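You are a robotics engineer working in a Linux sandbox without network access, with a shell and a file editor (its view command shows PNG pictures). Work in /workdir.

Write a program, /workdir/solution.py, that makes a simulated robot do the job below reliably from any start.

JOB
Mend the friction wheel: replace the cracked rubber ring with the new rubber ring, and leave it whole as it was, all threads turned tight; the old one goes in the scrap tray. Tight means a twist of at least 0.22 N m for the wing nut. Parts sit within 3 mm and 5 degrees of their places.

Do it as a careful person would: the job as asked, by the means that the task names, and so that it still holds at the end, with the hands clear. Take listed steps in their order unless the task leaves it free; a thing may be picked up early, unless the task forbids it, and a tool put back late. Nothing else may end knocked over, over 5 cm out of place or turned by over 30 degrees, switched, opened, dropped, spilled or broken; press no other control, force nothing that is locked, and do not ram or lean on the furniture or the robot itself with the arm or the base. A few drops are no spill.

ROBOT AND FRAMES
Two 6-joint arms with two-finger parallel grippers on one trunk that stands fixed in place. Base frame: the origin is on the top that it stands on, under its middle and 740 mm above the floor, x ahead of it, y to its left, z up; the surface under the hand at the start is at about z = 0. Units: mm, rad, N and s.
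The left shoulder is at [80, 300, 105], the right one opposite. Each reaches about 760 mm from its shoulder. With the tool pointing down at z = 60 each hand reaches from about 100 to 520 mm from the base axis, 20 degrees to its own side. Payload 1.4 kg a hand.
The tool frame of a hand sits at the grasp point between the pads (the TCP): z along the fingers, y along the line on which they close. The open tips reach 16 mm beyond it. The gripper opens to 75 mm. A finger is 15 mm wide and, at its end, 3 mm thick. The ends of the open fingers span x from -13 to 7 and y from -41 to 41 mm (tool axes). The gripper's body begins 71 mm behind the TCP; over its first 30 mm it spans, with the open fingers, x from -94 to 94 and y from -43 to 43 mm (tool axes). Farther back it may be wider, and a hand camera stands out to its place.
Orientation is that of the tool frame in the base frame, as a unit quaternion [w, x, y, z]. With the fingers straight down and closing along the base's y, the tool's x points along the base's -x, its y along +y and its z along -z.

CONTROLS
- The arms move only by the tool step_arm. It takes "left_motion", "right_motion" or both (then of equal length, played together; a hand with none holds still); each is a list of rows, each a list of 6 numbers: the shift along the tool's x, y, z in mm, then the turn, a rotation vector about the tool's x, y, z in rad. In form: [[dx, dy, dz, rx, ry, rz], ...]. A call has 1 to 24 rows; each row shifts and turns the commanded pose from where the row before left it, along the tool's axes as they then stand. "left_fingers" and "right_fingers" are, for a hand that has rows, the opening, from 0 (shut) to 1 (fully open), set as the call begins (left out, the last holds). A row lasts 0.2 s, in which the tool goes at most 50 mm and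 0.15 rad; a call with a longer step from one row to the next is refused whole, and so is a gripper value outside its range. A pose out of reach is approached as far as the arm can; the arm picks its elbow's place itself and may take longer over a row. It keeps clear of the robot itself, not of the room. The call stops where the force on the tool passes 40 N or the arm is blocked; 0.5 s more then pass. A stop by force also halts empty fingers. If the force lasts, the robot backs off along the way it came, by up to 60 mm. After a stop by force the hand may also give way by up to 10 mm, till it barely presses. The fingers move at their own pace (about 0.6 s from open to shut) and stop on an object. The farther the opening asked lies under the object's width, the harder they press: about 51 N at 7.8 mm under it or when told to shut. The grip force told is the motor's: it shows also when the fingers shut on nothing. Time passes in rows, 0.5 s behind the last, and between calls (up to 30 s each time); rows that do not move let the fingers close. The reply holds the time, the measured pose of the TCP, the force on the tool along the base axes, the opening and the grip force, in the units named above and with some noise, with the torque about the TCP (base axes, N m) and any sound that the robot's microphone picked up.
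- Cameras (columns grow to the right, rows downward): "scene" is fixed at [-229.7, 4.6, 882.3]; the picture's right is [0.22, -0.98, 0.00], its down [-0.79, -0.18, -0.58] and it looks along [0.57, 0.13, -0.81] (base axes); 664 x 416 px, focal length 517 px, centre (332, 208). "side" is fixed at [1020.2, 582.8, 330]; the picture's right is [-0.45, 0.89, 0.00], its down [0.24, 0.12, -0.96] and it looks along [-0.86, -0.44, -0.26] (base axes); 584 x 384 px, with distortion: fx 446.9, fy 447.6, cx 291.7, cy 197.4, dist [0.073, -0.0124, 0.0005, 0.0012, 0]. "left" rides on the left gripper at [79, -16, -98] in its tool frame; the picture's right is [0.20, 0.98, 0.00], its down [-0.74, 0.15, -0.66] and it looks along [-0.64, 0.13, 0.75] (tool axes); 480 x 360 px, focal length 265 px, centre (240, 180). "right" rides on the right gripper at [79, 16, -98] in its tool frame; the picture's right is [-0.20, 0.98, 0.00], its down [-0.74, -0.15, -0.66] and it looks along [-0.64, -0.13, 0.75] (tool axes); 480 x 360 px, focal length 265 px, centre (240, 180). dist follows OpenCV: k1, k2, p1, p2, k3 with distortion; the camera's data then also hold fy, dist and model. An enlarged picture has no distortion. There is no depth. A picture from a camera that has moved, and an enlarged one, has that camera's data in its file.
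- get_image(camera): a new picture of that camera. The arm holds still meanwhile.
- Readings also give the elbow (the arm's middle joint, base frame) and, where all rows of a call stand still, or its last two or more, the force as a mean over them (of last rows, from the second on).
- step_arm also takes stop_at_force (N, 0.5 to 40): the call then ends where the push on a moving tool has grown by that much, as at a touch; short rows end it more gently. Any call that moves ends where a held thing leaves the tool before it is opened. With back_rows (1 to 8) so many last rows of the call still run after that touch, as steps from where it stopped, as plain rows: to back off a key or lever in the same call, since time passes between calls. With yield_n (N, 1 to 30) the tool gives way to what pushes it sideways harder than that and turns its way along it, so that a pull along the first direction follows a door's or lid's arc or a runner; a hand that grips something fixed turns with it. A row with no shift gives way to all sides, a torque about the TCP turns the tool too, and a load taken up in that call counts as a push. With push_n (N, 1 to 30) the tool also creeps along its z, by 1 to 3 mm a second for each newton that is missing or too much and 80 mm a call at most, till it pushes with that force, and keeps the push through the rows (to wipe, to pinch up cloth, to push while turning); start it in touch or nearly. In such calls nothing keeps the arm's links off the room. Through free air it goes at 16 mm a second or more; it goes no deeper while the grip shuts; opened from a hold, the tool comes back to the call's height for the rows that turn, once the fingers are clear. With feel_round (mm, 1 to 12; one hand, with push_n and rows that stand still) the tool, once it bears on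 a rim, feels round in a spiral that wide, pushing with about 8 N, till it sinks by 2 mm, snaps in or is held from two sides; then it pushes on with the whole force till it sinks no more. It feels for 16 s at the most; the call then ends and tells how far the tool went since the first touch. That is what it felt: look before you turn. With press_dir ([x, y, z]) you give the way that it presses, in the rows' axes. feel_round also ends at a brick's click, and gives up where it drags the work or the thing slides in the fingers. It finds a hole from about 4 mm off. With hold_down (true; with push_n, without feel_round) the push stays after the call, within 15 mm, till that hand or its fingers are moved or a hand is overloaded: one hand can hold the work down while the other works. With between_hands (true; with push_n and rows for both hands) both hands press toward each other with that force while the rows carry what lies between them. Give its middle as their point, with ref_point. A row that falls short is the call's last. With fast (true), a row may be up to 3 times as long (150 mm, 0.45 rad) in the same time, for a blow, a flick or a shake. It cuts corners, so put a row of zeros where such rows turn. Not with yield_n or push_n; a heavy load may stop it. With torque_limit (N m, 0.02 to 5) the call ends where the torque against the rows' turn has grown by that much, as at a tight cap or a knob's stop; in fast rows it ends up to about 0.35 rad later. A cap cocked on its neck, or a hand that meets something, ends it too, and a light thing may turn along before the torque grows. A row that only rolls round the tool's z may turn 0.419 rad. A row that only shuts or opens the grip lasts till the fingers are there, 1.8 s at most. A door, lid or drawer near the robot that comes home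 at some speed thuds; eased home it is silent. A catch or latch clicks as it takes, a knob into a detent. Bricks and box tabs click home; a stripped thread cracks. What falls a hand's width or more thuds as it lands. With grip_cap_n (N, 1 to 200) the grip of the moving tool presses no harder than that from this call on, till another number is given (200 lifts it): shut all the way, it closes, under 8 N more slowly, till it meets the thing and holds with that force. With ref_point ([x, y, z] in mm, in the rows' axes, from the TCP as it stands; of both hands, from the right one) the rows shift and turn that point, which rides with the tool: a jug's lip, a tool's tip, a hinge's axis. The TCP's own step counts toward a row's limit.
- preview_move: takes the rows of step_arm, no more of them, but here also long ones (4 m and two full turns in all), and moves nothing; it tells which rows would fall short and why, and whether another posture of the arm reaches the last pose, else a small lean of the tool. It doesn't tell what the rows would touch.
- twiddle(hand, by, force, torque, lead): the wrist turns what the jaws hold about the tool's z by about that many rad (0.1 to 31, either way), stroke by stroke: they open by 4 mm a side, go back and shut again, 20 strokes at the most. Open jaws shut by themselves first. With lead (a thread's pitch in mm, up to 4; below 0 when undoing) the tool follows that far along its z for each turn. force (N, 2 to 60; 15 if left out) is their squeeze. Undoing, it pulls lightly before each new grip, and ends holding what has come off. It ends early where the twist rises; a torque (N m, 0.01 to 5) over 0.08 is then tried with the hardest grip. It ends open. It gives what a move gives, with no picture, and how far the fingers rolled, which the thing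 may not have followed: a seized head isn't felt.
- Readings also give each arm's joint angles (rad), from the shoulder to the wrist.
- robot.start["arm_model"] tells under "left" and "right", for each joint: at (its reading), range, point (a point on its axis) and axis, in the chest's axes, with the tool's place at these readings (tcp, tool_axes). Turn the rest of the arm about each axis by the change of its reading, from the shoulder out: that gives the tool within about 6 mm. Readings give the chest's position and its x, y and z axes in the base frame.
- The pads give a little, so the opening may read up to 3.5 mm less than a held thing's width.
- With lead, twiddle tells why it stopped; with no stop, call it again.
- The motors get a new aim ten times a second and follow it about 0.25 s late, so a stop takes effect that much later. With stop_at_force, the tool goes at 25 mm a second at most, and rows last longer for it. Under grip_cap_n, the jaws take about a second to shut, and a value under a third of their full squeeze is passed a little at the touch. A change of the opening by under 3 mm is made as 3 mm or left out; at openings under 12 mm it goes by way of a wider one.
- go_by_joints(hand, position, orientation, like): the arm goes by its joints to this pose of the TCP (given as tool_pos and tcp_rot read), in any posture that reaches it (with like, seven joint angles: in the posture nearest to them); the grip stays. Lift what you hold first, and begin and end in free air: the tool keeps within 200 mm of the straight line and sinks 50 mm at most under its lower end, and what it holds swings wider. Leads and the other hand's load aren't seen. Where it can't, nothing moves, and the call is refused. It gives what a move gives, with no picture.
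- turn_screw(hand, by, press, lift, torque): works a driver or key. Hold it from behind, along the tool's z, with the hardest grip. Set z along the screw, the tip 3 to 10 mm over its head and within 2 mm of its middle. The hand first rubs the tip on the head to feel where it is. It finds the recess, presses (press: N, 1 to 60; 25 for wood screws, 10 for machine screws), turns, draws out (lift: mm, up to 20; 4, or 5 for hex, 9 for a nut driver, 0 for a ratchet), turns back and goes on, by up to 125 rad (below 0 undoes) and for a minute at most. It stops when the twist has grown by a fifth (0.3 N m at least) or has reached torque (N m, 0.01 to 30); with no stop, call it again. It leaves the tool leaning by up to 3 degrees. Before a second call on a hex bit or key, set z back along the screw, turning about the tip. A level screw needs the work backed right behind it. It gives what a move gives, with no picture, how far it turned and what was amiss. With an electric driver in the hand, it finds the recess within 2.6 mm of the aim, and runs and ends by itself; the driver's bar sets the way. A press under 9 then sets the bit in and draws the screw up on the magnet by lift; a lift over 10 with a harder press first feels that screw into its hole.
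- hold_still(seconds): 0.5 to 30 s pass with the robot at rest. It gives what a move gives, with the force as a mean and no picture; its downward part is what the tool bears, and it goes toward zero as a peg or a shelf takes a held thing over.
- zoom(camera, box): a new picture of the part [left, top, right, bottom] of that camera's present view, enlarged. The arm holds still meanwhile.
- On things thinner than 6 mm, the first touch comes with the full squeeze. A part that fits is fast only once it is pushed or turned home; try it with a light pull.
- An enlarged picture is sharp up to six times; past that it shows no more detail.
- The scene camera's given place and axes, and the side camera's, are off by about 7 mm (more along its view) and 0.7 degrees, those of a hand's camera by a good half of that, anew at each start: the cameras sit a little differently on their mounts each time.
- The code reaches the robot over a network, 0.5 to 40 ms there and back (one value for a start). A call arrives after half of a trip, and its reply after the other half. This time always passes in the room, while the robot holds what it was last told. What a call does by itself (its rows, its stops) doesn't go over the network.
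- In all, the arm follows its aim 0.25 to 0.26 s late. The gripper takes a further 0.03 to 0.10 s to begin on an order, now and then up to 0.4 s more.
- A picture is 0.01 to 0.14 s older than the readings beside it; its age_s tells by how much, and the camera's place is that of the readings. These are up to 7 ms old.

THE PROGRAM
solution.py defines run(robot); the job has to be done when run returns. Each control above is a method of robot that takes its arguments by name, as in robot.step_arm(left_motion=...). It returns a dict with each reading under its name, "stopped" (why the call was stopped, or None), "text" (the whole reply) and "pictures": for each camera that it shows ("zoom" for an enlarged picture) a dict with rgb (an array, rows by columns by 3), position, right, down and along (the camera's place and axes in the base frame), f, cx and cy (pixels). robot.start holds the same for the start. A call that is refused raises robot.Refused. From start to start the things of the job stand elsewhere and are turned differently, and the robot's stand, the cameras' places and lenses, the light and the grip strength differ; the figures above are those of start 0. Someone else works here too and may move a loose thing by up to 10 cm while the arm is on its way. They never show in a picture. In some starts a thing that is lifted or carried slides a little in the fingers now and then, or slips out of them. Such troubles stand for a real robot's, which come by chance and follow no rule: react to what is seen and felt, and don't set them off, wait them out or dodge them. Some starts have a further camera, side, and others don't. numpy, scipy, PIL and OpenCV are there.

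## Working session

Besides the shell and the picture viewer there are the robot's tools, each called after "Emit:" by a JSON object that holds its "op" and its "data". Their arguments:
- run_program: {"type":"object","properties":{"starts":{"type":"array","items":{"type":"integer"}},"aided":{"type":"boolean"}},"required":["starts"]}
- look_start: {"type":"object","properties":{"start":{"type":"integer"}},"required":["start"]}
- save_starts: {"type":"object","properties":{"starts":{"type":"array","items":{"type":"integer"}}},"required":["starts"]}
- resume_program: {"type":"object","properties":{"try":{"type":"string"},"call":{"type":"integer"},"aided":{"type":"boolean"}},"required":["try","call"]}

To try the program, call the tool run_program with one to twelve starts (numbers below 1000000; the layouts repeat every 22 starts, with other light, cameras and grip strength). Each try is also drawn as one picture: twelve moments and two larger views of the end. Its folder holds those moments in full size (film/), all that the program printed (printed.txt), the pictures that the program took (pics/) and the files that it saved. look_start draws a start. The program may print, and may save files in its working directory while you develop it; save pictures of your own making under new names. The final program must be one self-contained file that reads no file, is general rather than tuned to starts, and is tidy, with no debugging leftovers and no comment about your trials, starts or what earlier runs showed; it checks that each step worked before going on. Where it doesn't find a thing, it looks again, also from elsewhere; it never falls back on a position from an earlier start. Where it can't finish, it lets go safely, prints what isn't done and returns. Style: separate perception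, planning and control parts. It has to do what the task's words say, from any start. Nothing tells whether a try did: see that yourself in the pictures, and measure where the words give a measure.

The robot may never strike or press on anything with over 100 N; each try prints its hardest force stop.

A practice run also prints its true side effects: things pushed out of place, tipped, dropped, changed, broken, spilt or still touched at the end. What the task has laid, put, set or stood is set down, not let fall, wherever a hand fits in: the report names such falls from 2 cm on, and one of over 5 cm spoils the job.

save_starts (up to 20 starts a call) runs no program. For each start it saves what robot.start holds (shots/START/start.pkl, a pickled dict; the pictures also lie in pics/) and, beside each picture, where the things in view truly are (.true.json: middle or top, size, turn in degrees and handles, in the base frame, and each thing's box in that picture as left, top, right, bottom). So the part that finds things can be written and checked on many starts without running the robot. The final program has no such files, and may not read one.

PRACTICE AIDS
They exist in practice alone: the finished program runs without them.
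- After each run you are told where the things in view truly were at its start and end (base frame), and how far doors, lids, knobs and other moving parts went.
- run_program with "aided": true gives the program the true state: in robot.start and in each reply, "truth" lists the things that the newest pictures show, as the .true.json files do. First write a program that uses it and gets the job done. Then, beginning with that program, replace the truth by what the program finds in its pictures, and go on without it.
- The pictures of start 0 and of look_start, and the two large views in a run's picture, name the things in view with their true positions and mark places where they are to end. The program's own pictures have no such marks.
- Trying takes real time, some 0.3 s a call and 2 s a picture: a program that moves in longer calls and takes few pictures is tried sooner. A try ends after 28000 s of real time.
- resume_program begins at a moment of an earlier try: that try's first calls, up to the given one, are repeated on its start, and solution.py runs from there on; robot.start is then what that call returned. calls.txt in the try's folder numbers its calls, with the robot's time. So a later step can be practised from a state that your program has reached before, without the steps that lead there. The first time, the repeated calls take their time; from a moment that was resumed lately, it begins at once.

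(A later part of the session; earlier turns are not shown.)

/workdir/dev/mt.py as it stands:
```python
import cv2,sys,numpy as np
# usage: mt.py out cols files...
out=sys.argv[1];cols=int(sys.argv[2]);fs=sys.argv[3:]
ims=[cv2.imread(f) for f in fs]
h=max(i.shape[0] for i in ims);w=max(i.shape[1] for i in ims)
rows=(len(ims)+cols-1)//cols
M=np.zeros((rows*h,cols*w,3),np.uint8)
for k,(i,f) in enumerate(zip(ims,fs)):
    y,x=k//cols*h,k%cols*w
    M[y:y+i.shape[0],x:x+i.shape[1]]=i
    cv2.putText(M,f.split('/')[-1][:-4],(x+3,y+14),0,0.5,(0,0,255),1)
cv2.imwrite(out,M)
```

View /workdir/dev/a.png

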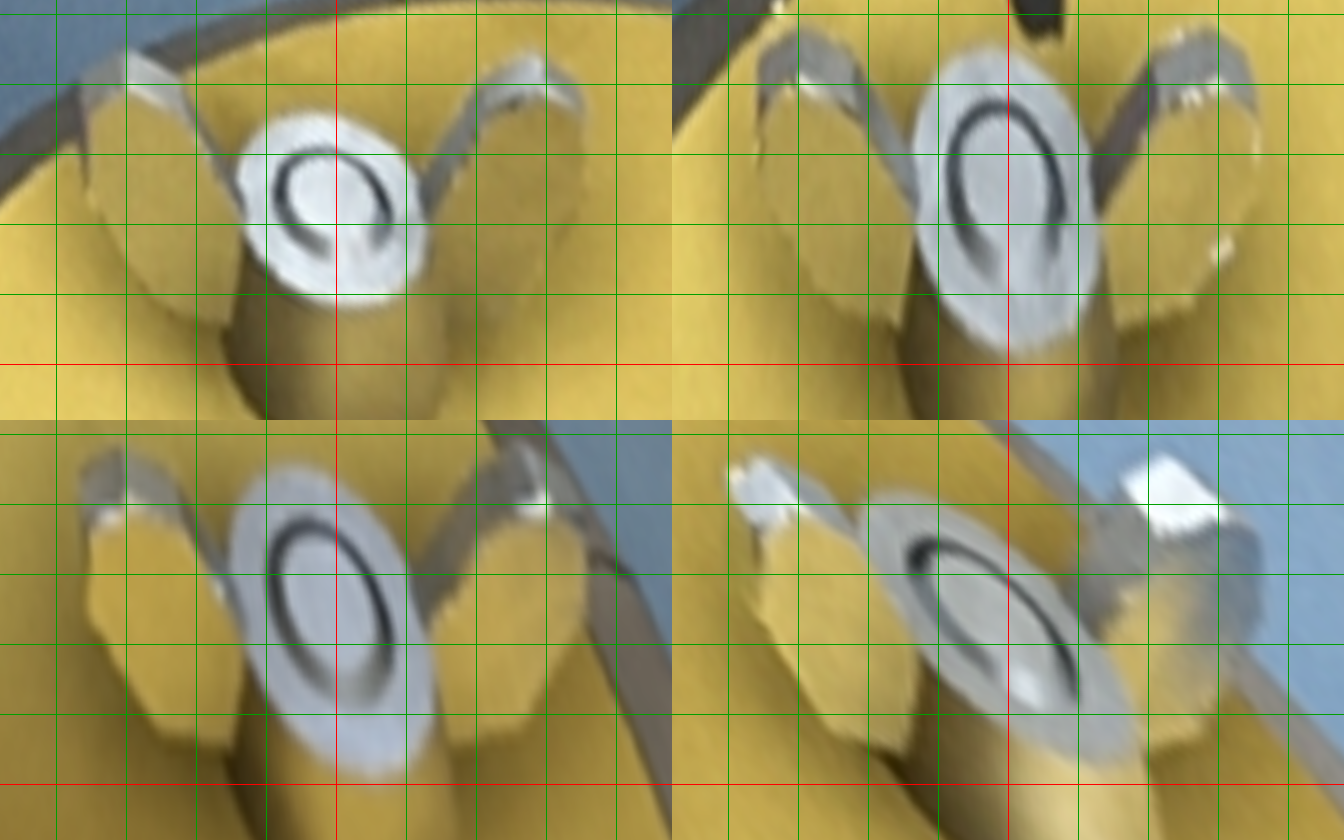

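```bash
cd /workdir; cat > dev/lib.py <<'E'
from collections import namedtuple
from functools import cached_property

import cv2
import numpy as np
from scipy.optimize import least_squares
from scipy.spatial.transform import Rotation

PLATE_R, PLATE_TOP, PLATE_EDGE = 68.0, 48.5, 47.5
HUB_R, HUB_BORE, HUB_TOP = 12.45, 9.3, 66.6
STUD_CIRCLE = 45.0
NUT_R, NUT_H = 7.0, 10.0
TIP = 16.0
FULL_OPENING = 75.0
STUDS = np.array([[STUD_CIRCLE * np.cos(a), STUD_CIRCLE * np.sin(a), 0.0] for a in np.arange(3) * 2 * np.pi / 3])


def frame(rotation, position):
    pose = np.eye(4)
    pose[:3, :3], pose[:3, 3] = rotation, position
    return pose

def apply(pose, points):
    return np.asarray(points, float) @ pose[:3, :3].T + pose[:3, 3]

def invert(pose):
    return frame(pose[:3, :3].T, -pose[:3, :3].T @ pose[:3, 3])

def turn(vector):
    return cv2.Rodrigues(np.asarray(vector, float))[0]

def from_step(step):
    return frame(turn(step[3:6]), step[:3])

def to_step(pose):
    return np.r_[pose[:3, 3], Rotation.from_matrix(pose[:3, :3]).as_rotvec()]

def shift(x=0.0, y=0.0, z=0.0):
    return frame(np.eye(3), [x, y, z])

def flat(position, yaw=0.0):
    return frame(turn([0, 0, yaw]), position)

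def tool_down(position, heading, lean=0.0):
    return frame(turn([0, 0, heading]) @ turn([0, -lean, 0]) @ np.diag([-1.0, 1.0, -1.0]), position)

def yaw_of(pose):
    return np.arctan2(pose[1, 0], pose[0, 0])

def heading_of(tool):
    return np.arctan2(-tool[0, 1], tool[1, 1])

def wrap(angle, period=2 * np.pi):
    return (angle + period / 2) % period - period / 2

def direction(angle):
    return np.array([np.cos(angle), np.sin(angle), 0.0])

def orthonormal(matrix):
    u, _, v = np.linalg.svd(matrix)
    return u @ v


Outline = namedtuple("Outline", "points along outward feature sign threshold")
Fit = namedtuple("Fit", "pose support seen")

FINGER_HULLS = (
    np.array([(6, 0, 16), (6, 2.5, 15), (-5, 0, 16), (-15.5, 0, 5), (-25, 0, -8), (6, 8.5, -14), (6, 11, -27), (12, 0, -27), (-38, 0, -30)]),
    np.array([(6, 11, -27), (12, 0, -27), (-38, 0, -30), (-55, 0, -68), (20, 0, -68), (20, 16, -70), (0, 40, -66)]))
PALM_HULL = np.array([(x, y, z) for x, z in ((-26, -66), (10, -90)) for y in (-110, 110)])


class Picture:
    def __init__(self, raw, pose=None, tool=None, opening=None):
        self.rgb = raw["rgb"]
        self.focal = raw["f"]
        self.centre = np.array([raw["cx"], raw["cy"]]) - 0.5
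        axes = orthonormal(np.stack([raw["right"], raw["down"], raw["along"]], 1))
        self.pose = frame(axes, raw["position"]) if pose is None else pose
        self.tool, self.opening = tool, opening

    def project(self, points):
        local = apply(invert(self.pose), points)
        return self.centre + self.focal * local[..., :2] / np.maximum(local[..., 2:], 1.0)

    def cast(self, pixels, height):
        pixels = np.asarray(pixels, float)
        rays = np.concatenate([(pixels - self.centre) / self.focal, np.ones(pixels.shape[:-1] + (1,))], -1) @ self.pose[:3, :3].T
        return self.pose[:3, 3] + rays * (height - self.pose[2, 3]) / np.minimum(rays[..., 2:], -1e-3)

    def sample(self, feature, pixels):
        grid = np.asarray(pixels, np.float32)
        values = cv2.remap(getattr(self, feature), grid.reshape(len(grid), -1, 2), None, cv2.INTER_LINEAR,
                           borderMode=cv2.BORDER_CONSTANT, borderValue=float("nan"))
        return values.reshape(grid.shape[:-1])

    @cached_property
    def smooth(self):
        return cv2.GaussianBlur(self.rgb.astype(np.float32), (0, 0), 0.7)

    @cached_property
    def value(self):
        return self.smooth.max(2) / 100

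    @cached_property
    def brightness(self):
        return np.log(self.smooth.mean(2) + 10)

    @cached_property
    def gold(self):
        return np.clip(self.smooth[..., :2].min(2) - self.smooth[..., 2], 0, None) / 100

    @cached_property
    def yellowness(self):
        return (self.smooth[..., :2].min(2) - self.smooth[..., 2]) / (self.smooth[..., :2].max(2) + 20)

    @cached_property
    def hidden(self):
        mask = np.zeros(self.rgb.shape[:2], np.uint8)
        if self.opening is not None:
            hulls = [(hull + [0, self.opening / 2, 0]) * [1, side, 1] for hull in FINGER_HULLS for side in (-1, 1)]
            for hull in hulls + [PALM_HULL]:
                cv2.fillConvexPoly(mask, cv2.convexHull(self.project(apply(self.tool, hull)).round().astype(np.int32)), 1)
            size = 2 * int(1 + self.focal / 250) + 1
            mask = cv2.dilate(mask, np.ones((size, size), np.uint8))
        return mask.astype(np.float32)


def circle(centre, radius, count, feature, sign, threshold):
    angles = np.arange(count) * 2 * np.pi / count
    outward = np.stack([np.cos(angles), np.sin(angles), 0 * angles], 1)
    return Outline(np.asarray(centre) + radius * outward, np.cross([0, 0, 1.0], outward), outward, feature, sign, threshold)


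def segment(start, end, outward, count, feature, sign, threshold):
    start, end = np.asarray(start, float), np.asarray(end, float)
    along = np.tile((end - start) / np.linalg.norm(end - start), (count, 1))
    return Outline(np.linspace(start, end, count), along, np.tile(np.asarray(outward, float), (count, 1)), feature, sign, threshold)


def find_edges(picture, pose, outline, reach):
    at = picture.project(apply(pose, outline.points))
    tangent = picture.project(apply(pose, outline.points + 0.1 * outline.along)) - at
    normal = tangent[:, ::-1] * [1, -1] / (np.linalg.norm(tangent, axis=1, keepdims=True) + 1e-9)
    outward = picture.project(apply(pose, outline.points + 0.1 * outline.outward)) - at
    normal *= np.sign((outward * normal).sum(1, keepdims=True))
    offsets = np.arange(-reach - 1, reach + 1.01, 0.5)
    profile = picture.sample(outline.feature, at[:, None] + offsets[:, None] * normal[:, None])
    slope = np.nan_to_num(profile[:, 4:] - profile[:, :-4])
    slope = slope * outline.sign if outline.sign else np.abs(slope)
    rows, best = np.arange(len(at)), slope.argmax(1)
    peak = np.clip(best, 1, slope.shape[1] - 2)
    before, top, after = (slope[rows, peak + k] for k in (-1, 0, 1))
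    offset = offsets[peak + 2] + np.clip(0.25 * (before - after) / np.minimum(before - 2 * top + after, -1e-9), -0.5, 0.5)
    edges = at + offset[:, None] * normal
    visible = picture.sample("hidden", at) < 0.1
    found = visible & (best == peak) & (top > outline.threshold) & (picture.sample("hidden", edges) < 0.1)
    return visible, found, edges, normal


def fit_outlines(picture, pose, outlines, reaches, freedom):
    freedom = np.asarray(freedom, float)
    step = np.zeros(6)
    for reach in reaches:
        matches = [find_edges(picture, pose @ from_step(step * freedom), outline, reach) for outline in outlines]
        found, edges, normals = (np.concatenate([match[k] for match in matches]) for k in (1, 2, 3))
        points = np.concatenate([outline.points for outline in outlines])

        def misfit(trial):
            return ((picture.project(apply(pose @ from_step(trial * freedom), points)) - edges) * normals).sum(1)

        for scale in np.geomspace(reach / 2, max(0.4, reach / 8), 6):
            error = misfit(step)
            slopes = np.stack([(misfit(step + 1e-4 * unit) - error) / 1e-4 for unit in np.eye(6)], 1)
            weights = found / (scale ** 2 + error ** 2)
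            step = step - np.linalg.solve(slopes.T @ (weights[:, None] * slopes) + np.eye(6), slopes.T @ (weights * error) + step)
    close = np.split(found & (np.abs(misfit(step)) < 1.0), np.cumsum([len(outline.points) for outline in outlines])[:-1])
    picture.debug = (edges[found], misfit(step)[found])
    return Fit(pose @ from_step(step * freedom), np.array([c.sum() for c in close]), np.array([m[0].sum() for m in matches]))


def best_circle(points, smallest, largest, tolerance):
    if len(points) < 12:
        return None
    picks = points[np.random.default_rng(0).integers(len(points), size=(400, 3))]
    solved = np.linalg.pinv(np.concatenate([2 * picks, np.ones((400, 3, 1))], 2)) @ (picks ** 2).sum(2, keepdims=True)
    centres = solved[:, :2, 0]
    radii = np.sqrt(np.abs(solved[:, 2, 0] + (centres ** 2).sum(1)))
    near = np.abs(np.linalg.norm(points[::2] - centres[:, None], axis=2) - radii[:, None]) < tolerance
    votes = near.sum(1) * (radii > smallest) * (radii < largest)
    best = votes.argmax()
    return (centres[best], radii[best]) if votes[best] > 5 else None


def finger_outlines(opening):
    edges = [((4.2, 0, 16), (-3.3, 0, 16), (0, 0, 1)), ((-6.3, 0, 14.5), (-14.8, 0, 5.5), (-1, 0, 1)),
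             ((-16.6, 0, 3), (-24.2, 0, -7.4), (-1, 0, 0.6)), ((5.8, 4.1, 8.8), (5.6, 8.2, -12.8), (0, 1, 0))]
    offset = np.array([0, opening / 2, 0])
    return [segment((start + offset) * mirror, (end + offset) * mirror, outward * mirror, 12, "value", 1, 0.08)
            for start, end, outward in edges for mirror in np.array([(1, -1, 1), (1, 1, 1)])]


def plate_outlines(nuts=()):
    return ([circle((0, 0, PLATE_EDGE), PLATE_R, 160, "gold", -1, 0.15),
             circle((0, 0, HUB_TOP), HUB_BORE, 48, "brightness", 0, 0.1),
             circle((0, 0, HUB_TOP), HUB_R, 48, "brightness", 0, 0.1)]
            + [circle(STUDS[k] + [0, 0, PLATE_TOP + NUT_H], NUT_R, 32, "gold", 1, 0.15) for k in nuts])


def spot_plate(picture, near, height):
    mask = ((picture.yellowness > 0.3) & (picture.hidden == 0)).astype(np.uint8)
    best = None
    for contour in cv2.findContours(mask, cv2.RETR_EXTERNAL, cv2.CHAIN_APPROX_NONE)[0]:
        if len(contour) < 60:
            continue
        found = best_circle(picture.cast(contour[:, 0], height)[:, :2], 55, 82, 1.5)
        if found and (best is None or np.linalg.norm(found[0] - near[:2]) < np.linalg.norm(best[0] - near[:2])):
            best = found
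    if best is None:
        return None
    eye = picture.pose[:3, 3]
    return eye + (np.r_[best[0], height] - eye) * PLATE_R / best[1]


def find_wheel(picture, near):
    centre = spot_plate(picture, near, PLATE_EDGE)
    if centre is None:
        return None
    about = shift(z=PLATE_EDGE)
    freedom = [10, 10, 10, 0.07, 0.07, 0]
    pose = fit_outlines(picture, flat(centre) @ invert(about), plate_outlines()[:1], [12, 5], freedom).pose
    discs = np.concatenate([circle(stud + [0, 0, PLATE_TOP + NUT_H], r, 12, None, 0, 0).points for stud in STUDS for r in (2, 5)])
    yaws = np.radians(np.arange(0, 120, 1.0))
    pixels = np.array([picture.project(apply(pose @ flat([0, 0, 0], yaw), discs)) for yaw in yaws])
    grey = (picture.sample("yellowness", pixels) < 0.25) & (picture.sample("hidden", pixels) < 0.1)
    pose = pose @ flat([0, 0, 0], yaws[np.convolve(np.tile(grey.sum(1), 3), np.ones(5), "same")[120:240].argmax()])
    outlines = plate_outlines(range(3))
    freedom[5] = 0.1
    pose = fit_outlines(picture, pose, outlines[:1] + outlines[3:], [10, 5], freedom).pose
    return fit_outlines(picture, pose, outlines, [3, 2], freedom)


class Kinematics:
    JOINTS = [0, 1, 3, 4, 5, 6]

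    def __init__(self, model, chest):
        self.axes = np.array(model["axis"])[self.JOINTS] @ chest[:3, :3].T
        self.axes /= np.linalg.norm(self.axes, axis=1, keepdims=True)
        self.points = apply(chest, np.array(model["point"])[self.JOINTS])
        self.rest = np.array(model["at"])[self.JOINTS]
        self.limits = np.array(model["range"])[self.JOINTS]
        self.tool = chest @ frame(orthonormal(np.array(model["tool_axes"]).T), model["tcp"])

    def forward(self, angles, slopes=False):
        pose, axes, points = np.eye(4), [], []
        for axis, point, angle in zip(self.axes, self.points, angles - self.rest):
            axes.append(pose[:3, :3] @ axis)
            points.append(apply(pose, point))
            rotation = turn(axis * angle)
            pose = pose @ frame(rotation, point - rotation @ point)
        pose = pose @ self.tool
        return (pose, np.c_[np.cross(axes, pose[:3, 3] - points), axes].T) if slopes else pose

    def inverse(self, target, angles):
        weights = np.array([1, 1, 1, 200, 200, 200.0])
        for _ in range(40):
            pose, slopes = self.forward(angles, True)
            error = weights * np.r_[target[:3, 3] - pose[:3, 3], to_step(target @ invert(pose))[3:]]
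            if np.linalg.norm(error) < 0.01:
                return angles
            slopes = weights[:, None] * slopes
            change = np.linalg.solve(slopes.T @ slopes + 4 * np.eye(6), slopes.T @ error)
            angles = angles + change * min(1, 0.4 / np.abs(change).max())
        return None


class Arm:
    def __init__(self, link, side):
        self.link, self.side = link, side
        start = link.start
        self.kinematics = Kinematics(start["arm_model"][side], frame(np.array(start["chest axes"]).T, start["chest position"]))
        self.shoulder = self.kinematics.points[0]
        self.offsets = np.zeros(6)
        self.local = np.eye(4)
        self.camera = invert(self.read_pose) @ Picture(start["pictures"][side]).pose
        self.sightings = []

    def reading(self, name):
        return self.link.last[f"{self.side}_{name}"]

    @property
    def angles(self):
        return np.array(self.reading("joint angles"))[Kinematics.JOINTS]

    @property
    def read_pose(self):
        w, x, y, z = self.reading("tcp_rot")
        return frame(Rotation.from_quat([x, y, z, w]).as_matrix(), self.reading("tool_pos"))

    @property
    def opening(self):
        return self.reading("opening")

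    @property
    def force(self):
        return np.array(self.reading("contact_force"))

    def corrected(self, angles, read_pose, offsets):
        return self.kinematics.forward(angles + offsets) @ invert(self.kinematics.forward(angles)) @ read_pose

    @property
    def pose(self):
        return self.local @ self.corrected(self.angles, self.read_pose, self.offsets)

    def azimuth(self, point):
        return np.arctan2(point[1] - self.shoulder[1], point[0] - self.shoulder[0])

    def look(self, about=None, size=0.0):
        picture = self._picture(self.link.get_image(camera=self.side)["pictures"][self.side]) if about is None else None
        if picture is None:
            raw = self.link.start["pictures"][self.side]
            view = self._picture(raw)
            height, width = raw["rgb"].shape[:2]
            half = min(height / 2, max(height / 12, view.focal * size / apply(invert(view.pose), about)[2]))
            extent = np.array([half * width / height, half])
            middle = np.clip(view.project(about), extent, [width, height] - extent)
            box = [int(round(v)) for v in (*(middle - extent), *(middle + extent))]
            picture = self._picture(self.link.zoom(camera=self.side, box=box)["pictures"]["zoom"])
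        return picture

    def _picture(self, raw):
        return Picture(raw, self.pose @ self.camera, self.pose, self.opening)

    def calibrate_camera(self):
        picture = self.look(apply(self.pose, [0, 0, 0]), 42)
        picture.opening = None
        fit = fit_outlines(picture, self.pose, finger_outlines(self.opening), [24, 14, 8, 4, 2], [6, 6, 6, 0.002, 0.002, 0.002])
        self.camera = invert(fit.pose) @ picture.pose
        return fit

    def calibrate_joints(self, wheel):
        camera = self.camera

        def unpack(x):
            return x[:6] * 0.05, flat(wheel[:3, 3] + x[6:9] * [10, 10, 2], yaw_of(wheel) + x[9] * 0.1), frame(turn(x[10:] * 0.007), [0, 0, 0]) @ camera

        def misfit(x):
            offsets, place, mount = unpack(x)
            errors = [to_step(invert(self.corrected(angles, read, offsets)) @ place @ invert(mount @ seen)) for angles, read, seen in self.sightings]
            return np.r_[(np.array(errors) / [0.5, 0.5, 0.5, 0.004, 0.004, 0.004]).ravel(), x]

        result = least_squares(misfit, np.zeros(13), loss="soft_l1", f_scale=2.0)
        self.offsets, place, self.camera = unpack(result.x)
        self.local = shift(z=-place[2, 3])
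        self.debug = result.fun[:-13].reshape(-1, 6)
        return self.local @ place

    def rows(self, poses, start=None):
        angles = self.angles + self.offsets
        rows = []
        previous = None
        for pose in [self.pose if start is None else start] + list(poses):
            angles = self.kinematics.inverse(invert(self.local) @ pose, angles)
            read = self.kinematics.forward(angles - self.offsets)
            if previous is not None:
                rows.append(to_step(invert(previous) @ read).tolist())
            previous = read
        return rows

    def play(self, rows, opening=None, **options):
        if opening is not None:
            options[f"{self.side}_fingers"] = float(np.clip(opening / FULL_OPENING, 0, 1))
        for k in range(0, len(rows), 24):
            reply = self.link.step_arm(**{f"{self.side}_motion": rows[k:k + 24]}, **options)
            if reply["stopped"]:
                break
        return reply

    def line(self, start, target, pace=30.0, swing=0.135):
        az0, az1 = self.azimuth(start[:3, 3]), self.azimuth(target[:3, 3])
        roll = az1 - az0 + wrap(heading_of(target) - az1) - wrap(heading_of(start) - az0)
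        tilt = to_step(invert(flat([0, 0, 0], roll) @ start) @ target)[3:]
        travel = target[:3, 3] - start[:3, 3]
        count = int(max(1, np.ceil(np.linalg.norm(travel) / pace), np.ceil((abs(roll) + np.linalg.norm(tilt)) / swing)))
        return [frame(turn([0, 0, roll * t]) @ start[:3, :3] @ turn(tilt * t), start[:3, 3] + travel * t) for t in np.arange(1, count + 1) / count]

    def move(self, target, pace=30.0, rest=1, **options):
        return self.play(self.rows(self.line(self.pose, target, pace)) + [[0.0] * 6] * rest, **options)

    def settle(self, target, tolerance=0.5, tries=6, gain=0.8):
        for k in range(tries):
            error = to_step(invert(self.pose) @ target)
            if np.linalg.norm(error[:3]) < tolerance and np.linalg.norm(error[3:]) < 0.015:
                break
            self.move(self.pose @ from_step(error * gain))
        return k, target[:3, 3] - self.pose[:3, 3]

    def grip(self, opening, rest=2, **options):
        return self.play([[0.0] * 6] * rest, opening, **options)
E
cat > dev/rec.py <<'E'

import pickle,time
np.set_printoptions(precision=2,suppress=True,linewidth=200)
class Rec:
    def __init__(s,robot): s.r=robot; s.log=[('start',{},robot.start)]; s.start=robot.start; s.Refused=robot.Refused; s.last=robot.start; s.out=open('out.txt','w'); s.truth=robot.start.get('truth'); s.notes=[]
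    def __getattr__(s,n):
        def f(**k):
            r=getattr(s.r,n)(**k); s.log.append((n,k,r))
            if 'left_tool_pos' in r: s.last=r
            if r.get('truth'): s.truth=r['truth']
            return r
        return f
    def save(s): pickle.dump(s.log,open('log.pkl','wb')); pickle.dump(s.notes,open('notes.pkl','wb')); s.out.close()
    def p(s,*a): print(f'[{len(s.log)-1}]',*a,file=s.out,flush=True)
    def extra(s,r=None):
        r=r or s.last
        return [l for l in r['text'].split('\n') if not (l.split(':')[0].startswith(('left_','right_','chest')) or l.startswith('t:') or 'joints allow' in l)]
    def things(s,name): return [(t['centre'],t['yaw'],t['tilt'],t['foot_top_z']) for t in s.truth if t['name']==name]
def snap(rb,arm,about=None,size=0):
    p=arm.look(about,size); rb.notes.append((len(rb.log)-1,p.pose,p.tool,p.opening)); return p
def setup(rb,h,W):
    arm=Arm(rb,h); sg=1 if h=='left' else -1
    arm.move(tool_down([270,sg*330,120],0),opening=75)
    f=arm.calibrate_camera(); rb.p('cam',f.support,arm.camera[:3,3])
    az=arm.azimuth(W); wheel=None
    arm.move(tool_down([W[0],W[1],110],az),opening=30)
    for yaw,z,lean in [(0,105,0),(0.9,100,0),(1.7,100,0),(0,115,0.3),(-0.9,100,0),(-1.7,100,0)]:
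        arm.move(tool_down([W[0],W[1],z],az+yaw,lean),rest=2)
        p=snap(rb,arm,np.array([W[0],W[1],48.]),85)
        f=find_wheel(p,W)
        if wheel is None: wheel=f.pose
        k=np.round(wrap(yaw_of(wheel)-yaw_of(f.pose))/(2*np.pi/3))
        seen=f.pose@flat([0,0,0],k*2*np.pi/3)
        arm.sightings.append((arm.angles,arm.read_pose,invert(p.pose)@seen))
        rb.p('wheel',f.support,seen[:3,3],np.degrees(yaw_of(seen)))
    wheel=arm.calibrate_joints(flat([*wheel[:2,3],0],yaw_of(wheel)))
    rb.p('offsets',np.degrees(arm.offsets),'wheel',wheel[:3,3],np.degrees(yaw_of(wheel)),arm.local[2,3],'rms',arm.debug.std(0))
    return arm,wheel
def resight(rb,arm,wheel,nuts=(0,1,2)):
    p=snap(rb,arm,apply(wheel,[0,0,48.]),85)
    f=fit_outlines(p,wheel,plate_outlines(nuts),[8,4,2],[3,3,3,.01,.01,.01])
    tool=wheel@invert(f.pose)@arm.pose
    d=tool[:3,3]-arm.pose[:3,3]
    arm.local=shift(*d)@arm.local
    rb.p('resight',f.support,d,np.degrees(to_step(invert(wheel)@f.pose)[3:]))
def run(robot):
    rb=Rec(robot);t=time.time()
    try: main(rb)
    finally: rb.p('real',time.time()-t); rb.save()
E
cat > dev/e2.py <<'E'
def main(rb):
    W=np.array(rb.things('clamp plate')[0][0]); h='left' if W[1]>0 else 'right'
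    arm,wheel=setup(rb,h,W)
    wing=np.radians(rb.things('wing nut')[0][1])
    for k,mode in [(0,'boss'),(1,'tips')]:
        s=apply(wheel,STUDS[k]); az=arm.azimuth(s)
        hd=az+wrap(wing+(0 if mode=='boss' else np.pi/2)-az,np.pi)
        arm.move(tool_down(s+[0,0,100],hd),opening=28 if mode=='boss' else 48)
        rb.p(arm.settle(tool_down(s+[0,0,92],hd)))
        resight(rb,arm,wheel,[j for j in range(3) if j>=k])
        rb.p(arm.settle(tool_down(s+[0,0,92],hd)))
        z=PLATE_TOP+TIP+(3 if mode=='boss' else 7)
        arm.move(tool_down(s+[0,0,z],hd),pace=8)
        rb.p(arm.settle(tool_down(s+[0,0,z],hd)))
        snap(rb,arm,s+[0,0,58],35)
        r=arm.grip(0,grip_cap_n=25)
        rb.p('grip',arm.opening,arm.reading('finger_force'),arm.force,arm.pose[:3,3]-s,rb.extra())
        snap(rb,arm,s+[0,0,58],35)
        for by in [-3,-6]:
            r=rb.twiddle(hand=h,by=by,force=25,lead=-1.25)
            rb.p('twiddle',r['t'],r['stopped'],rb.extra(),arm.opening,arm.force,arm.pose[:3,3]-s,np.degrees(heading_of(arm.pose)-hd))
            snap(rb,arm,s+[0,0,58],35)
            rb.p(rb.things('wing nut'))
        arm.grip(48)
        arm.move(shift(z=30)@arm.pose)
        snap(rb,arm)
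E
cat dev/lib.py dev/rec.py dev/e2.py > solution.py
```

```text
(no output)
```

Emit:
{"op": "run_program", "data": {"starts": [14], "aided": true}}

```text
start 14: the program ran to its end; ended at 355 s after 76 calls; force stops 0; side effects: none; picture: runs/006_start14/film.png
truly, at the start (base frame, mm): new rubber ring middle [207.0, -81.0, 8.0], turned 91.0 degrees; clamp plate middle [332.0, 92.0, 56.0], turned -135.0 degrees; wing nut middle [301.0, 60.0, 59.0], turned -135.0 degrees; wing nut middle [376.0, 80.0, 59.0], turned -135.0 degrees; wing nut middle [321.0, 135.0, 59.0], turned -135.0 degrees; cracked rubber ring middle [332.0, 92.0, 38.0], turned -135.0 degrees; scrap top [599.0, 260.0, 4.0], turned -146.0 degrees; scrap tray middle [599.0, 260.0, 15.0], turned -146.0 degrees; leaflet middle [624.0, -67.0, 133.0], turned -137.0 degrees
truly, at the end (base frame, mm): new rubber ring middle [207.0, -81.0, 8.0], turned 91.0 degrees; clamp plate middle [332.0, 92.0, 56.0], turned -135.0 degrees; wing nut middle [301.0, 60.0, 60.0], turned -156.0 degrees; wing nut middle [376.0, 80.0, 59.0], turned -135.0 degrees; wing nut middle [321.0, 135.0, 59.0], turned 36.0 degrees; cracked rubber ring middle [332.0, 92.0, 38.0], turned -135.0 degrees; scrap top [599.0, 260.0, 4.0], turned -146.0 degrees; leaflet middle [624.0, -67.0, 133.0], turned -137.0 degrees; scrap tray middle [599.0, 260.0, 15.0], turned -146.0 degrees
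```

```bash
cd /workdir; R=runs/006_start14; cat $R/out.txt; python3 dev/mt.py dev/a.png 4 $(ls $R/pics/*zoom.png | tail -10| grep -v xx | sed -n '2,5p;7,10p')
```

```text
[2] cam [12 12 12 12 10 12 11 11] [ 77.68 -16.17 -96.23]
[5] wheel [124  37  32  27  29  31] [336.41  83.74   0.53] 108.21187296659599
[7] wheel [117  37  18  22  29   5] [339.54  85.96  -0.03] 108.47843157484625
[9] wheel [111  32  23   7  26  28] [341.43  88.28   0.45] 108.61444912570957
[11] wheel [105  48  34  27  29  27] [338.32  80.7    4.02] 108.80065724191297
[13] wheel [121  48  37  27  16  25] [334.68  83.76   2.49] 108.35749885211372
[15] wheel [127  48  28  26  27  28] [335.89  85.56   4.2 ] 108.26960326570861
[15] offsets [-0.73 -0.38  1.15  1.95 -1.62 -4.07] wheel [322.01  94.22   0.  ] 105.03893343474147 0.20048814712757065 rms [0.65 0.81 0.98 0.32 0.92 0.57]
[23] (5, array([-1.07,  0.26, -0.46]))
[24] resight [92 48 35 26  0 25] [ 0.32 -0.54  1.79] [0.13 0.07 0.15]
[28] (4, array([-0.1 , -0.34, -0.31]))
[35] (5, array([-0.49,  0.14,  0.03]))
[37] grip 15.3 20.8 [-0.1 -0.8  0.9] [-0.2   0.16 68.57] []
[39] twiddle 121.7 None ['fingers rolled: -2.478', 'strokes: 3'] 75.0 [-0.1  0.  -1.1] [ 0.77  1.41 66.01] 12.84889565892114
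[40] [([301.0, 60.0, 59.0], -135.0, 0, [49.0, 69.0]), ([376.0, 80.0, 59.0], -135.0, 0, [49.0, 69.0]), ([321.0, 135.0, 59.0], 38.0, 0, [49.0, 69.0])]
[41] twiddle 189.5 None ['fingers rolled: -1.134', 'strokes: 2'] 74.3 [-0.6  2.4  1.4] [-5.73  7.77 68.74] -20.25563273571192
[42] [([301.0, 60.0, 59.0], -135.0, 0, [49.0, 69.0]), ([376.0, 80.0, 59.0], -135.0, 0, [49.0, 69.0]), ([321.0, 135.0, 59.0], 36.0, 0, [49.0, 69.0])]
[52] (5, array([ 0.33, -0.02,  2.02]))
[53] resight [140  34  24  22  13] [-1.19  0.6  -2.54] [-0.29  0.22  0.41]
[59] (5, array([ 0.12, -0.07, -0.72]))
[66] (5, array([-0.61,  0.85,  0.26]))
[68] grip 35.0 25.7 [-0.3  0.9  0.2] [-0.59  0.73 70.02] []
[70] twiddle 273.3 the grip shut on nothing ['fingers rolled: -1.117', 'strokes: 2', 'stopped: the grip shut on nothing'] 14.7 [-0.6  0.5  1.5] [ 0.15 -0.65 66.72] -56.16450701759254
[71] [([301.0, 60.0, 59.0], -81.0, 0, [49.0, 69.0]), ([376.0, 80.0, 59.0], -135.0, 0, [49.0, 69.0]), ([321.0, 135.0, 59.0], 36.0, 0, [49.0, 69.0])]
[72] twiddle 352.0 None ['fingers rolled: -5.76', 'strokes: 4'] 74.8 [ 0.1  0.  -0.8] [-1.19 -0.66 65.52] 90.02777774955464
[73] [([301.0, 60.0, 60.0], -156.0, 0, [50.0, 70.0]), ([376.0, 80.0, 59.0], -135.0, 0, [49.0, 69.0]), ([321.0, 135.0, 59.0], 36.0, 0, [49.0, 69.0])]
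[76] real 436.3320047855377
```

View /workdir/dev/a.png

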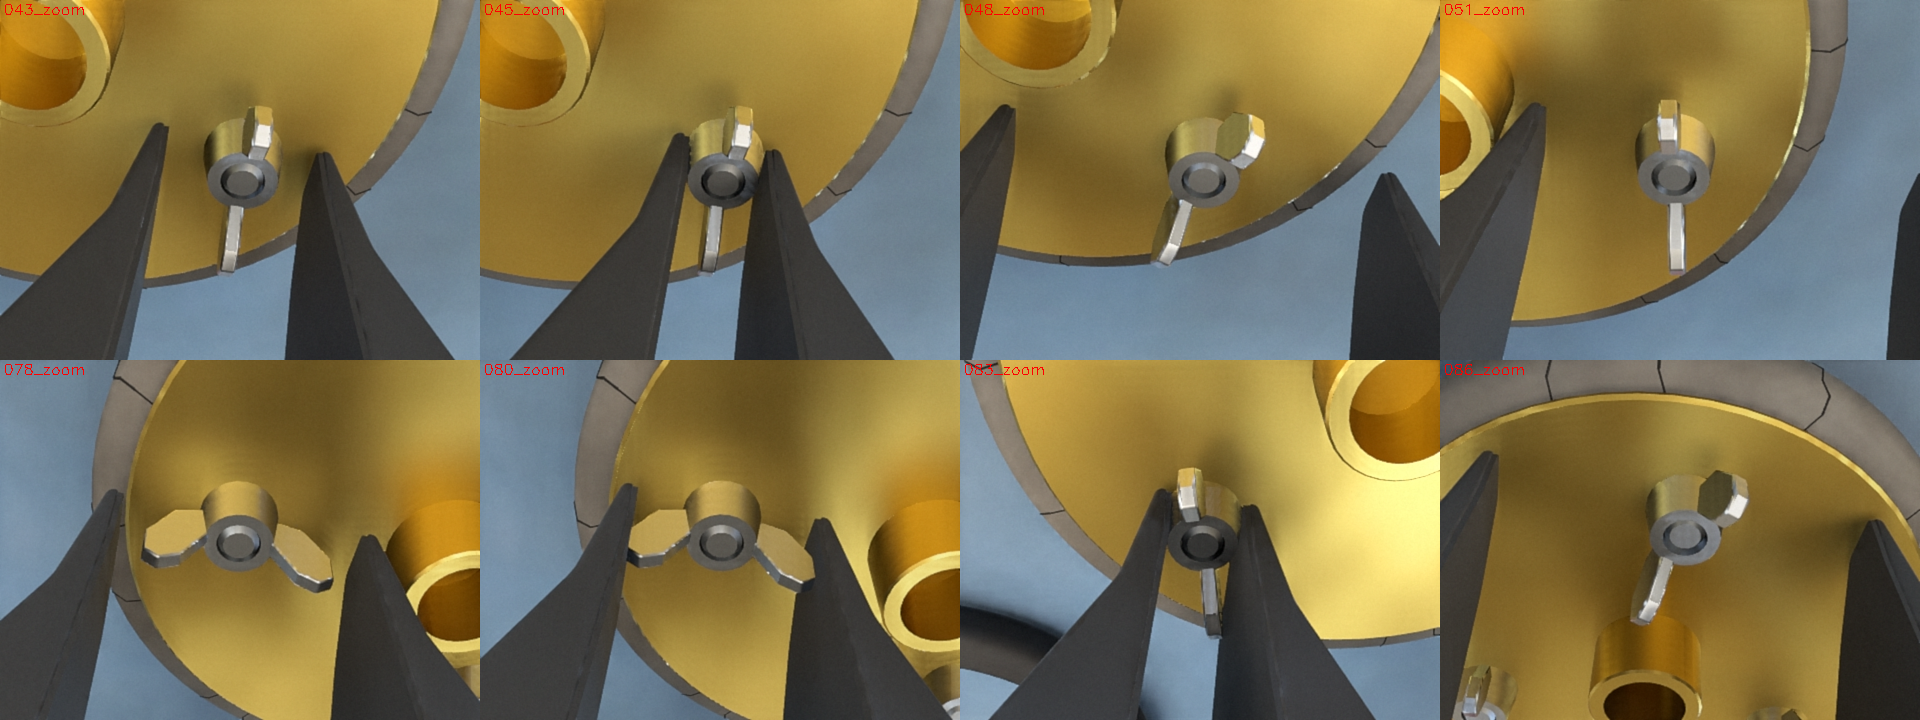

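```bash
cd /workdir; cat > dev/resp.py <<'E'
import pickle,sys
sys.path.insert(0,'dev')
from lib import *
np.set_printoptions(precision=2,suppress=True,linewidth=200)
L=pickle.load(open(sys.argv[1]+'/log.pkl','rb'));h=sys.argv[2];a,b=int(sys.argv[3]),int(sys.argv[4])
def P(r):
    w,x,y,z=r[h+'_tcp_rot'];return frame(Rotation.from_quat([x,y,z,w]).as_matrix(),r[h+'_tool_pos'])
cmd=P(L[0][2]);last=L[0][2]
for i,(n,k,r) in enumerate(L):
    if n=='step_arm' and h+'_motion' in k:
        c0=cmd
        for row in k[h+'_motion']: cmd=cmd@from_step(np.array(row))
        if a<=i<=b: print(i,len(k[h+'_motion']),'dt %.1f'%(r['t']-last['t']),'dc',cmd[:3,3]-c0[:3,3],'dm',P(r)[:3,3]-P(last)[:3,3],'m-c',P(r)[:3,3]-cmd[:3,3],np.degrees(to_step(P(r)@invert(cmd))[3:]).round(1),'dq',((np.array(r[h+'_joint angles'])-last[h+'_joint angles'])*1000).round().astype(int)[[0,1,3,4,5,6]],r[h+'_contact_force'])
    if h+'_tool_pos' in r: last=r
E
python3 dev/resp.py runs/006_start14 left 1 37
```

```text
1 6 dt 1.8 dc [-129.    33.6    7.4] dm [-129.3   32.4    5.9] m-c [-0.3 -1.2 -1.5] [0.1 0.3 0.1] dq [-119 -505  583  -86    7 -117] [1.1, 0.1, -0.5]
3 10 dt 2.7 dc [  61.87 -236.93   -7.66] dm [  62.7 -235.8   -5.8] m-c [ 0.53 -0.07  0.36] [-0.  -0.1  0.4] dq [ 761  494 -570   63    0  112] [-1.7, 1.1, -1.5]
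4 3 dt 1.2 dc [-0.42 -0.99 -7.7 ] dm [-1.2  0.  -7.6] m-c [-0.25  0.93  0.46] [ 0.1 -0.   0.3] dq [  4   7  21 -19   0  -4] [0.0, 0.9, -1.0]
6 9 dt 2.6 dc [ 0.79 -1.01 -5.1 ] dm [ 0.6 -2.  -7.2] m-c [-0.44 -0.06 -1.65] [ 0.2  0.2 -0.2] dq [-89 -52 104 -49  -4 803] [0.5, -0.6, 0.6]
8 9 dt 2.5 dc [0.19 1.01 2.1 ] dm [0.2 0.9 2.1] m-c [-0.43 -0.17 -1.64] [ 0.4  0.2 -0.1] dq [ -39 -129  164  -37    4  773] [0.5, 0.0, 0.5]
10 17 dt 4.2 dc [-0.05  0.19 15.  ] dm [ 1.1  1.1 14.8] m-c [ 0.72  0.74 -1.84] [0.3 0.3 0.4] dq [  123  -103    56  -255    -2 -1569] [-0.1, -0.7, 0.2]
12 11 dt 3.0 dc [ -1.03  -1.07 -14.8 ] dm [ -2.6  -2.2 -12. ] m-c [-0.85 -0.39  0.96] [-0.4 -0.1  0.3] dq [ 102  211 -213  288   -4 -810] [-1.3, 2.2, -0.3]
14 9 dt 2.6 dc [ 1.5   1.21 -2.79] dm [ 1.9  2.2 -4.8] m-c [-0.45  0.6  -1.05] [0.4 0.3 0.3] dq [  30  -96  150  -24    7 -768] [-0.9, 0.4, 0.0]
16 24 dt 6.7 dc [-7.23 35.83  2.79] dm [-7.9 34.1  2. ] m-c [-1.12 -1.13 -1.83] [ 0.4  0.3 -0.6] dq [-314  -94  100  -73   23 2739] [-1.3, 1.0, -0.9]
17 2 dt 1.0 dc [-0.21  1.93  0.39] dm [0.9 2.  1. ] m-c [-0.01 -1.05 -1.23] [ 0.2  0.1 -0.2] dq [-14 -19  21   0   0 120] [-0.2, 0.4, 0.4]
18 2 dt 0.9 dc [-0.44  1.22 -6.06] dm [-1.6  2.  -5.8] m-c [-1.17 -0.27 -0.96] [ 0.3  0.4 -0.4] dq [ -3   0  23 -16   0   2] [0.3, -0.3, 0.5]
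19 2 dt 1.0 dc [ 0.82 -0.36 -1.42] dm [ 0.2 -0.2 -1.2] m-c [-1.79 -0.11 -0.75] [ 0.3  0.4 -0.3] dq [ 0 -2  7 -9  2  7] [0.4, -1.3, 0.0]
20 2 dt 0.9 dc [ 0.67 -0.23 -0.43] dm [0.1 0.2 0. ] m-c [-2.36  0.32 -0.31] [ 0.2  0.5 -0.2] dq [0 0 0 0 0 0] [0.2, -1.2, -0.7]
21 2 dt 1.0 dc [ 0.57 -0.4  -0.43] dm [0.1 0.  0. ] m-c [-2.83  0.72  0.11] [ 0.1  0.6 -0. ] dq [0 0 0 0 0 0] [-0.1, -0.3, 0.2]
22 2 dt 0.9 dc [ 0.49 -0.4  -0.44] dm [ 1.6 -0.6  0.1] m-c [-1.72  0.52  0.65] [ 0.1  0.2 -0. ] dq [ 0  0  0 -5  1 -2] [1.9, -1.3, -0.2]
23 2 dt 1.0 dc [-0.78  0.13 -0.54] dm [ 0.1 -0.1 -0.1] m-c [-0.84  0.29  1.09] [-0.2  0.   0. ] dq [ 0  0  0  0 -1  0] [0.1, -0.2, 0.1]
25 2 dt 1.1 dc [-1.09  0.64 -1.85] dm [-0.5  0.1 -0.9] m-c [-0.25 -0.25  2.04] [ 0.  -0.2  0.1] dq [ 1  0  3 -2  3  2] [0.5, -0.4, 0.1]
26 2 dt 0.9 dc [-0.68  0.57 -1.15] dm [-0.2  1.  -0.8] m-c [0.24 0.17 2.39] [ 0.  -0.3  0.1] dq [-3  2  2 -2 -3 -3] [-2.2, 0.3, -0.3]
27 2 dt 1.0 dc [-0.56 -0.26 -0.52] dm [-0.8  0.1 -0.2] m-c [-0.    0.53  2.71] [ 0.  -0.2  0.1] dq [ 2 -2  1  2  0  0] [0.1, 0.1, 0.3]
28 2 dt 0.9 dc [ 0.08 -0.35 -0.34] dm [ 0.2 -0.1 -0.1] m-c [0.12 0.79 2.95] [ 0.  -0.2  0.2] dq [ 0  0  0 -2  0  1] [-0.3, -0.1, 0.3]
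29 5 dt 1.6 dc [  0.09  -0.51 -24.9 ] dm [ -0.7  -0.4 -24.2] m-c [-0.66  0.9   3.64] [ 0.  -0.2  0.2] dq [  0  14  83 -96   0   0] [0.2, -0.3, 0.4]
30 2 dt 1.0 dc [ 0.73 -0.05 -0.58] dm [-0.3 -0.8 -1.6] m-c [-1.7   0.15  2.62] [ 0.2  0.  -0. ] dq [ 3  7 -2  0  1  0] [-0.7, 1.0, -0.7]
31 2 dt 0.9 dc [0.98 0.59 0.69] dm [ 1.   0.8 -0.6] m-c [-1.67  0.36  1.32] [0.3 0.2 0.1] dq [-3  2  0 -1  0 -1] [-0.6, 0.3, 0.6]
32 2 dt 1.0 dc [ 0.16 -0.04  1.18] dm [ 0.8 -0.1  0.1] m-c [-1.04  0.29  0.25] [0.2 0.2 0.1] dq [-2  0  2 -4 -3 -2] [0.5, -0.2, 1.2]
33 2 dt 0.9 dc [-0.49  0.05  1.09] dm [-0.2 -0.4  0. ] m-c [-0.75 -0.16 -0.84] [0.  0.3 0. ] dq [ 0  0 -2  0  0  0] [-0.1, -0.2, 0.5]
34 2 dt 1.0 dc [-0.3   0.35  1.08] dm [0. 0. 0.] m-c [-0.44 -0.51 -1.92] [ 0.2  0.3 -0. ] dq [2 0 0 0 2 2] [-0.2, 0.0, 0.0]
35 2 dt 0.9 dc [-0.32  0.36  1.09] dm [0.1 0.3 1.4] m-c [-0.02 -0.57 -1.61] [ 0.1  0.2 -0.1] dq [ 0 -6  0  2  0  0] [-1.5, 0.4, -0.8]
37 2 dt 1.8 dc [0. 0. 0.] dm [-0.7  0.3  1.1] m-c [-0.72 -0.27 -0.51] [ 0.1  0.1 -0.1] dq [ 0 -3  0  3  1  0] [-0.1, -0.8, 0.9]
```

```bash
cd /workdir; cat > dev/dead.py <<'E'
import pickle,sys
sys.path.insert(0,'dev')
from lib import *
np.set_printoptions(precision=1,suppress=True,linewidth=200)
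for run,h,stop in [('005_start14','left',60),('005_start1','left',70),('005_start21','right',60),('005_start4','left',20),('006_start14','left',36)]:
    L=pickle.load(open(f'runs/{run}/log.pkl','rb'))
    st=L[0][2];K=Kinematics(st['arm_model'][h],frame(np.eye(3),[0,0,105]))
    def P(r):
        w,x,y,z=r[h+'_tcp_rot'];return frame(Rotation.from_quat([x,y,z,w]).as_matrix(),r[h+'_tool_pos'])
    cmd=P(st);q=np.array(st[h+'_joint angles'])[K.JOINTS];qc=K.inverse(cmd,q);D=[]
    for i,(n,k,r) in enumerate(L[:stop]):
        if n=='step_arm':
            hist=[qc]
            for row in k[h+'_motion']:
                cmd=cmd@from_step(np.array(row));qc=K.inverse(cmd,qc);hist.append(qc)
            q=K.inverse(P(r),qc)
            v=hist[-1]-hist[max(0,len(hist)-5)]
            D.append((v,(qc-q)*1000))
    V=np.array([d[0] for d in D]);E=np.array([d[1] for d in D])
    print(run)
    for j in range(6):
        a=E[V[:,j]>0.012,j];b=E[V[:,j]<-0.012,j]
        print('  j',j,'pos',a[:9],'neg',b[:9])
E
python3 dev/dead.py
```

```text
005_start14
  j 0 pos [3.5 4.6 5.9 1.2 5.4 1. ] neg [-0.7 -0.1 -4.2 -2.7 -6.3]
  j 1 pos [6.8 1.9 1.3 0.5 1.7 4.8 2. ] neg [ -4.9  -9.  -14.4 -12.3 -11.9 -10.2  -4.2 -10.7]
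  j 2 pos [-2.2  4.1 11.5  8.3  8.8  3.3  0.  10.5] neg [-7.3 -0.   4.9  3.1 -0.4 -6.2 -3.5]
  j 3 pos [ 2.6  2.4  1.3 -1.5  3.4  3.9  3.4] neg [-1.2 -2.8 -7.8 -8.3 -3.8 -6.1 -2.7 -9.3]
  j 4 pos [] neg []
  j 5 pos [9.5 7.1 0.4 4.7 4.  1.2] neg [-2.7 -5.2 -5.4 -0.3 -4.1 -1.7 -1.4  0.1]
005_start1
  j 0 pos [-0.1  1.5  0.7  0.8 -0.8 -3.3] neg [ 2.6 -2.6 -6.2 -2.4 -3.3]
  j 1 pos [ 7.7  6.5 10.1  6.9  9.   1.9  2.6] neg [-7.4 -9.2 -4.9 -2.3 -3.8 -8.2 -5.4 -5.4 -6.7]
  j 2 pos [2.9 8.5 6.3 2.  1.1 1.4 8.1 3.7 8.6] neg [-7.3 -9.7 -9.8 -7.2 -6.8  0.7 -1.6]
  j 3 pos [ 6.3  7.3  2.6 -4.8] neg [  0.5  -8.9  -3.9   1.1  -7.6  -9.9 -11.6]
  j 4 pos [] neg []
  j 5 pos [5.9 5.4 0.9 4.5 4.7 2.8] neg [ 2.6 -5.5 -6.3 -3.1 -3.7 -9.1 -0. ]
005_start21
  j 0 pos [-1.8  1.5  2.   3.  -0.3  3.2] neg [-5.9 -4.1 -2.3 -4.4 -2.9]
  j 1 pos [ 2.4 -0.1  3.2  0.9 -0.4  3.9 -2.2] neg [-12.3  -9.  -11.4  -8.4  -4.6  -7.5  -4.8  -6.1]
  j 2 pos [14.9  9.6 17.6 12.6  7.5  0.5  5.6  2.1  4.5] neg [-0.   3.7  2.5  4.9  4.7  3.   8.5]
  j 3 pos [ 4.8 -3.5 -2.5 -2.3 -2.6] neg [-8.9 -8.2 -7.1 -6.2  1.4  0.  -6.2 -2.1]
  j 4 pos [] neg []
  j 5 pos [ 4.2  0.1  3.8 -0.5  0.4  2. ] neg [-11.9  -3.9  -5.2  -1.5   1.1  -4.7  -5.9  -4.8]
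005_start4
  j 0 pos [] neg [-0.6]
  j 1 pos [] neg [-5.9]
  j 2 pos [2.9] neg []
  j 3 pos [] neg [2.6]
  j 4 pos [] neg []
  j 5 pos [] neg [-4.6]
006_start14
  j 0 pos [ 1.2 -0.1] neg [-5.9 -1.5 -7.1]
  j 1 pos [-0.4  7.2  9.9] neg [-3.9 -4.4 -4.9 -7.3 -6.7 -6.6 -6.4]
  j 2 pos [-3.4 -1.6 -1.   0.4  2.1  4.2  1.   3.   2.6] neg [ 2.3 -4.9]
  j 3 pos [-0.3  4.3] neg [  1.5  -1.6   0.2  -2.   -5.3 -10.4]
  j 4 pos [3.9] neg [-2.7]
  j 5 pos [ 2.5 -1.3  3.1 -0.2] neg [-7.9 -5.1 -4.6 -5.8 -6. ]
```

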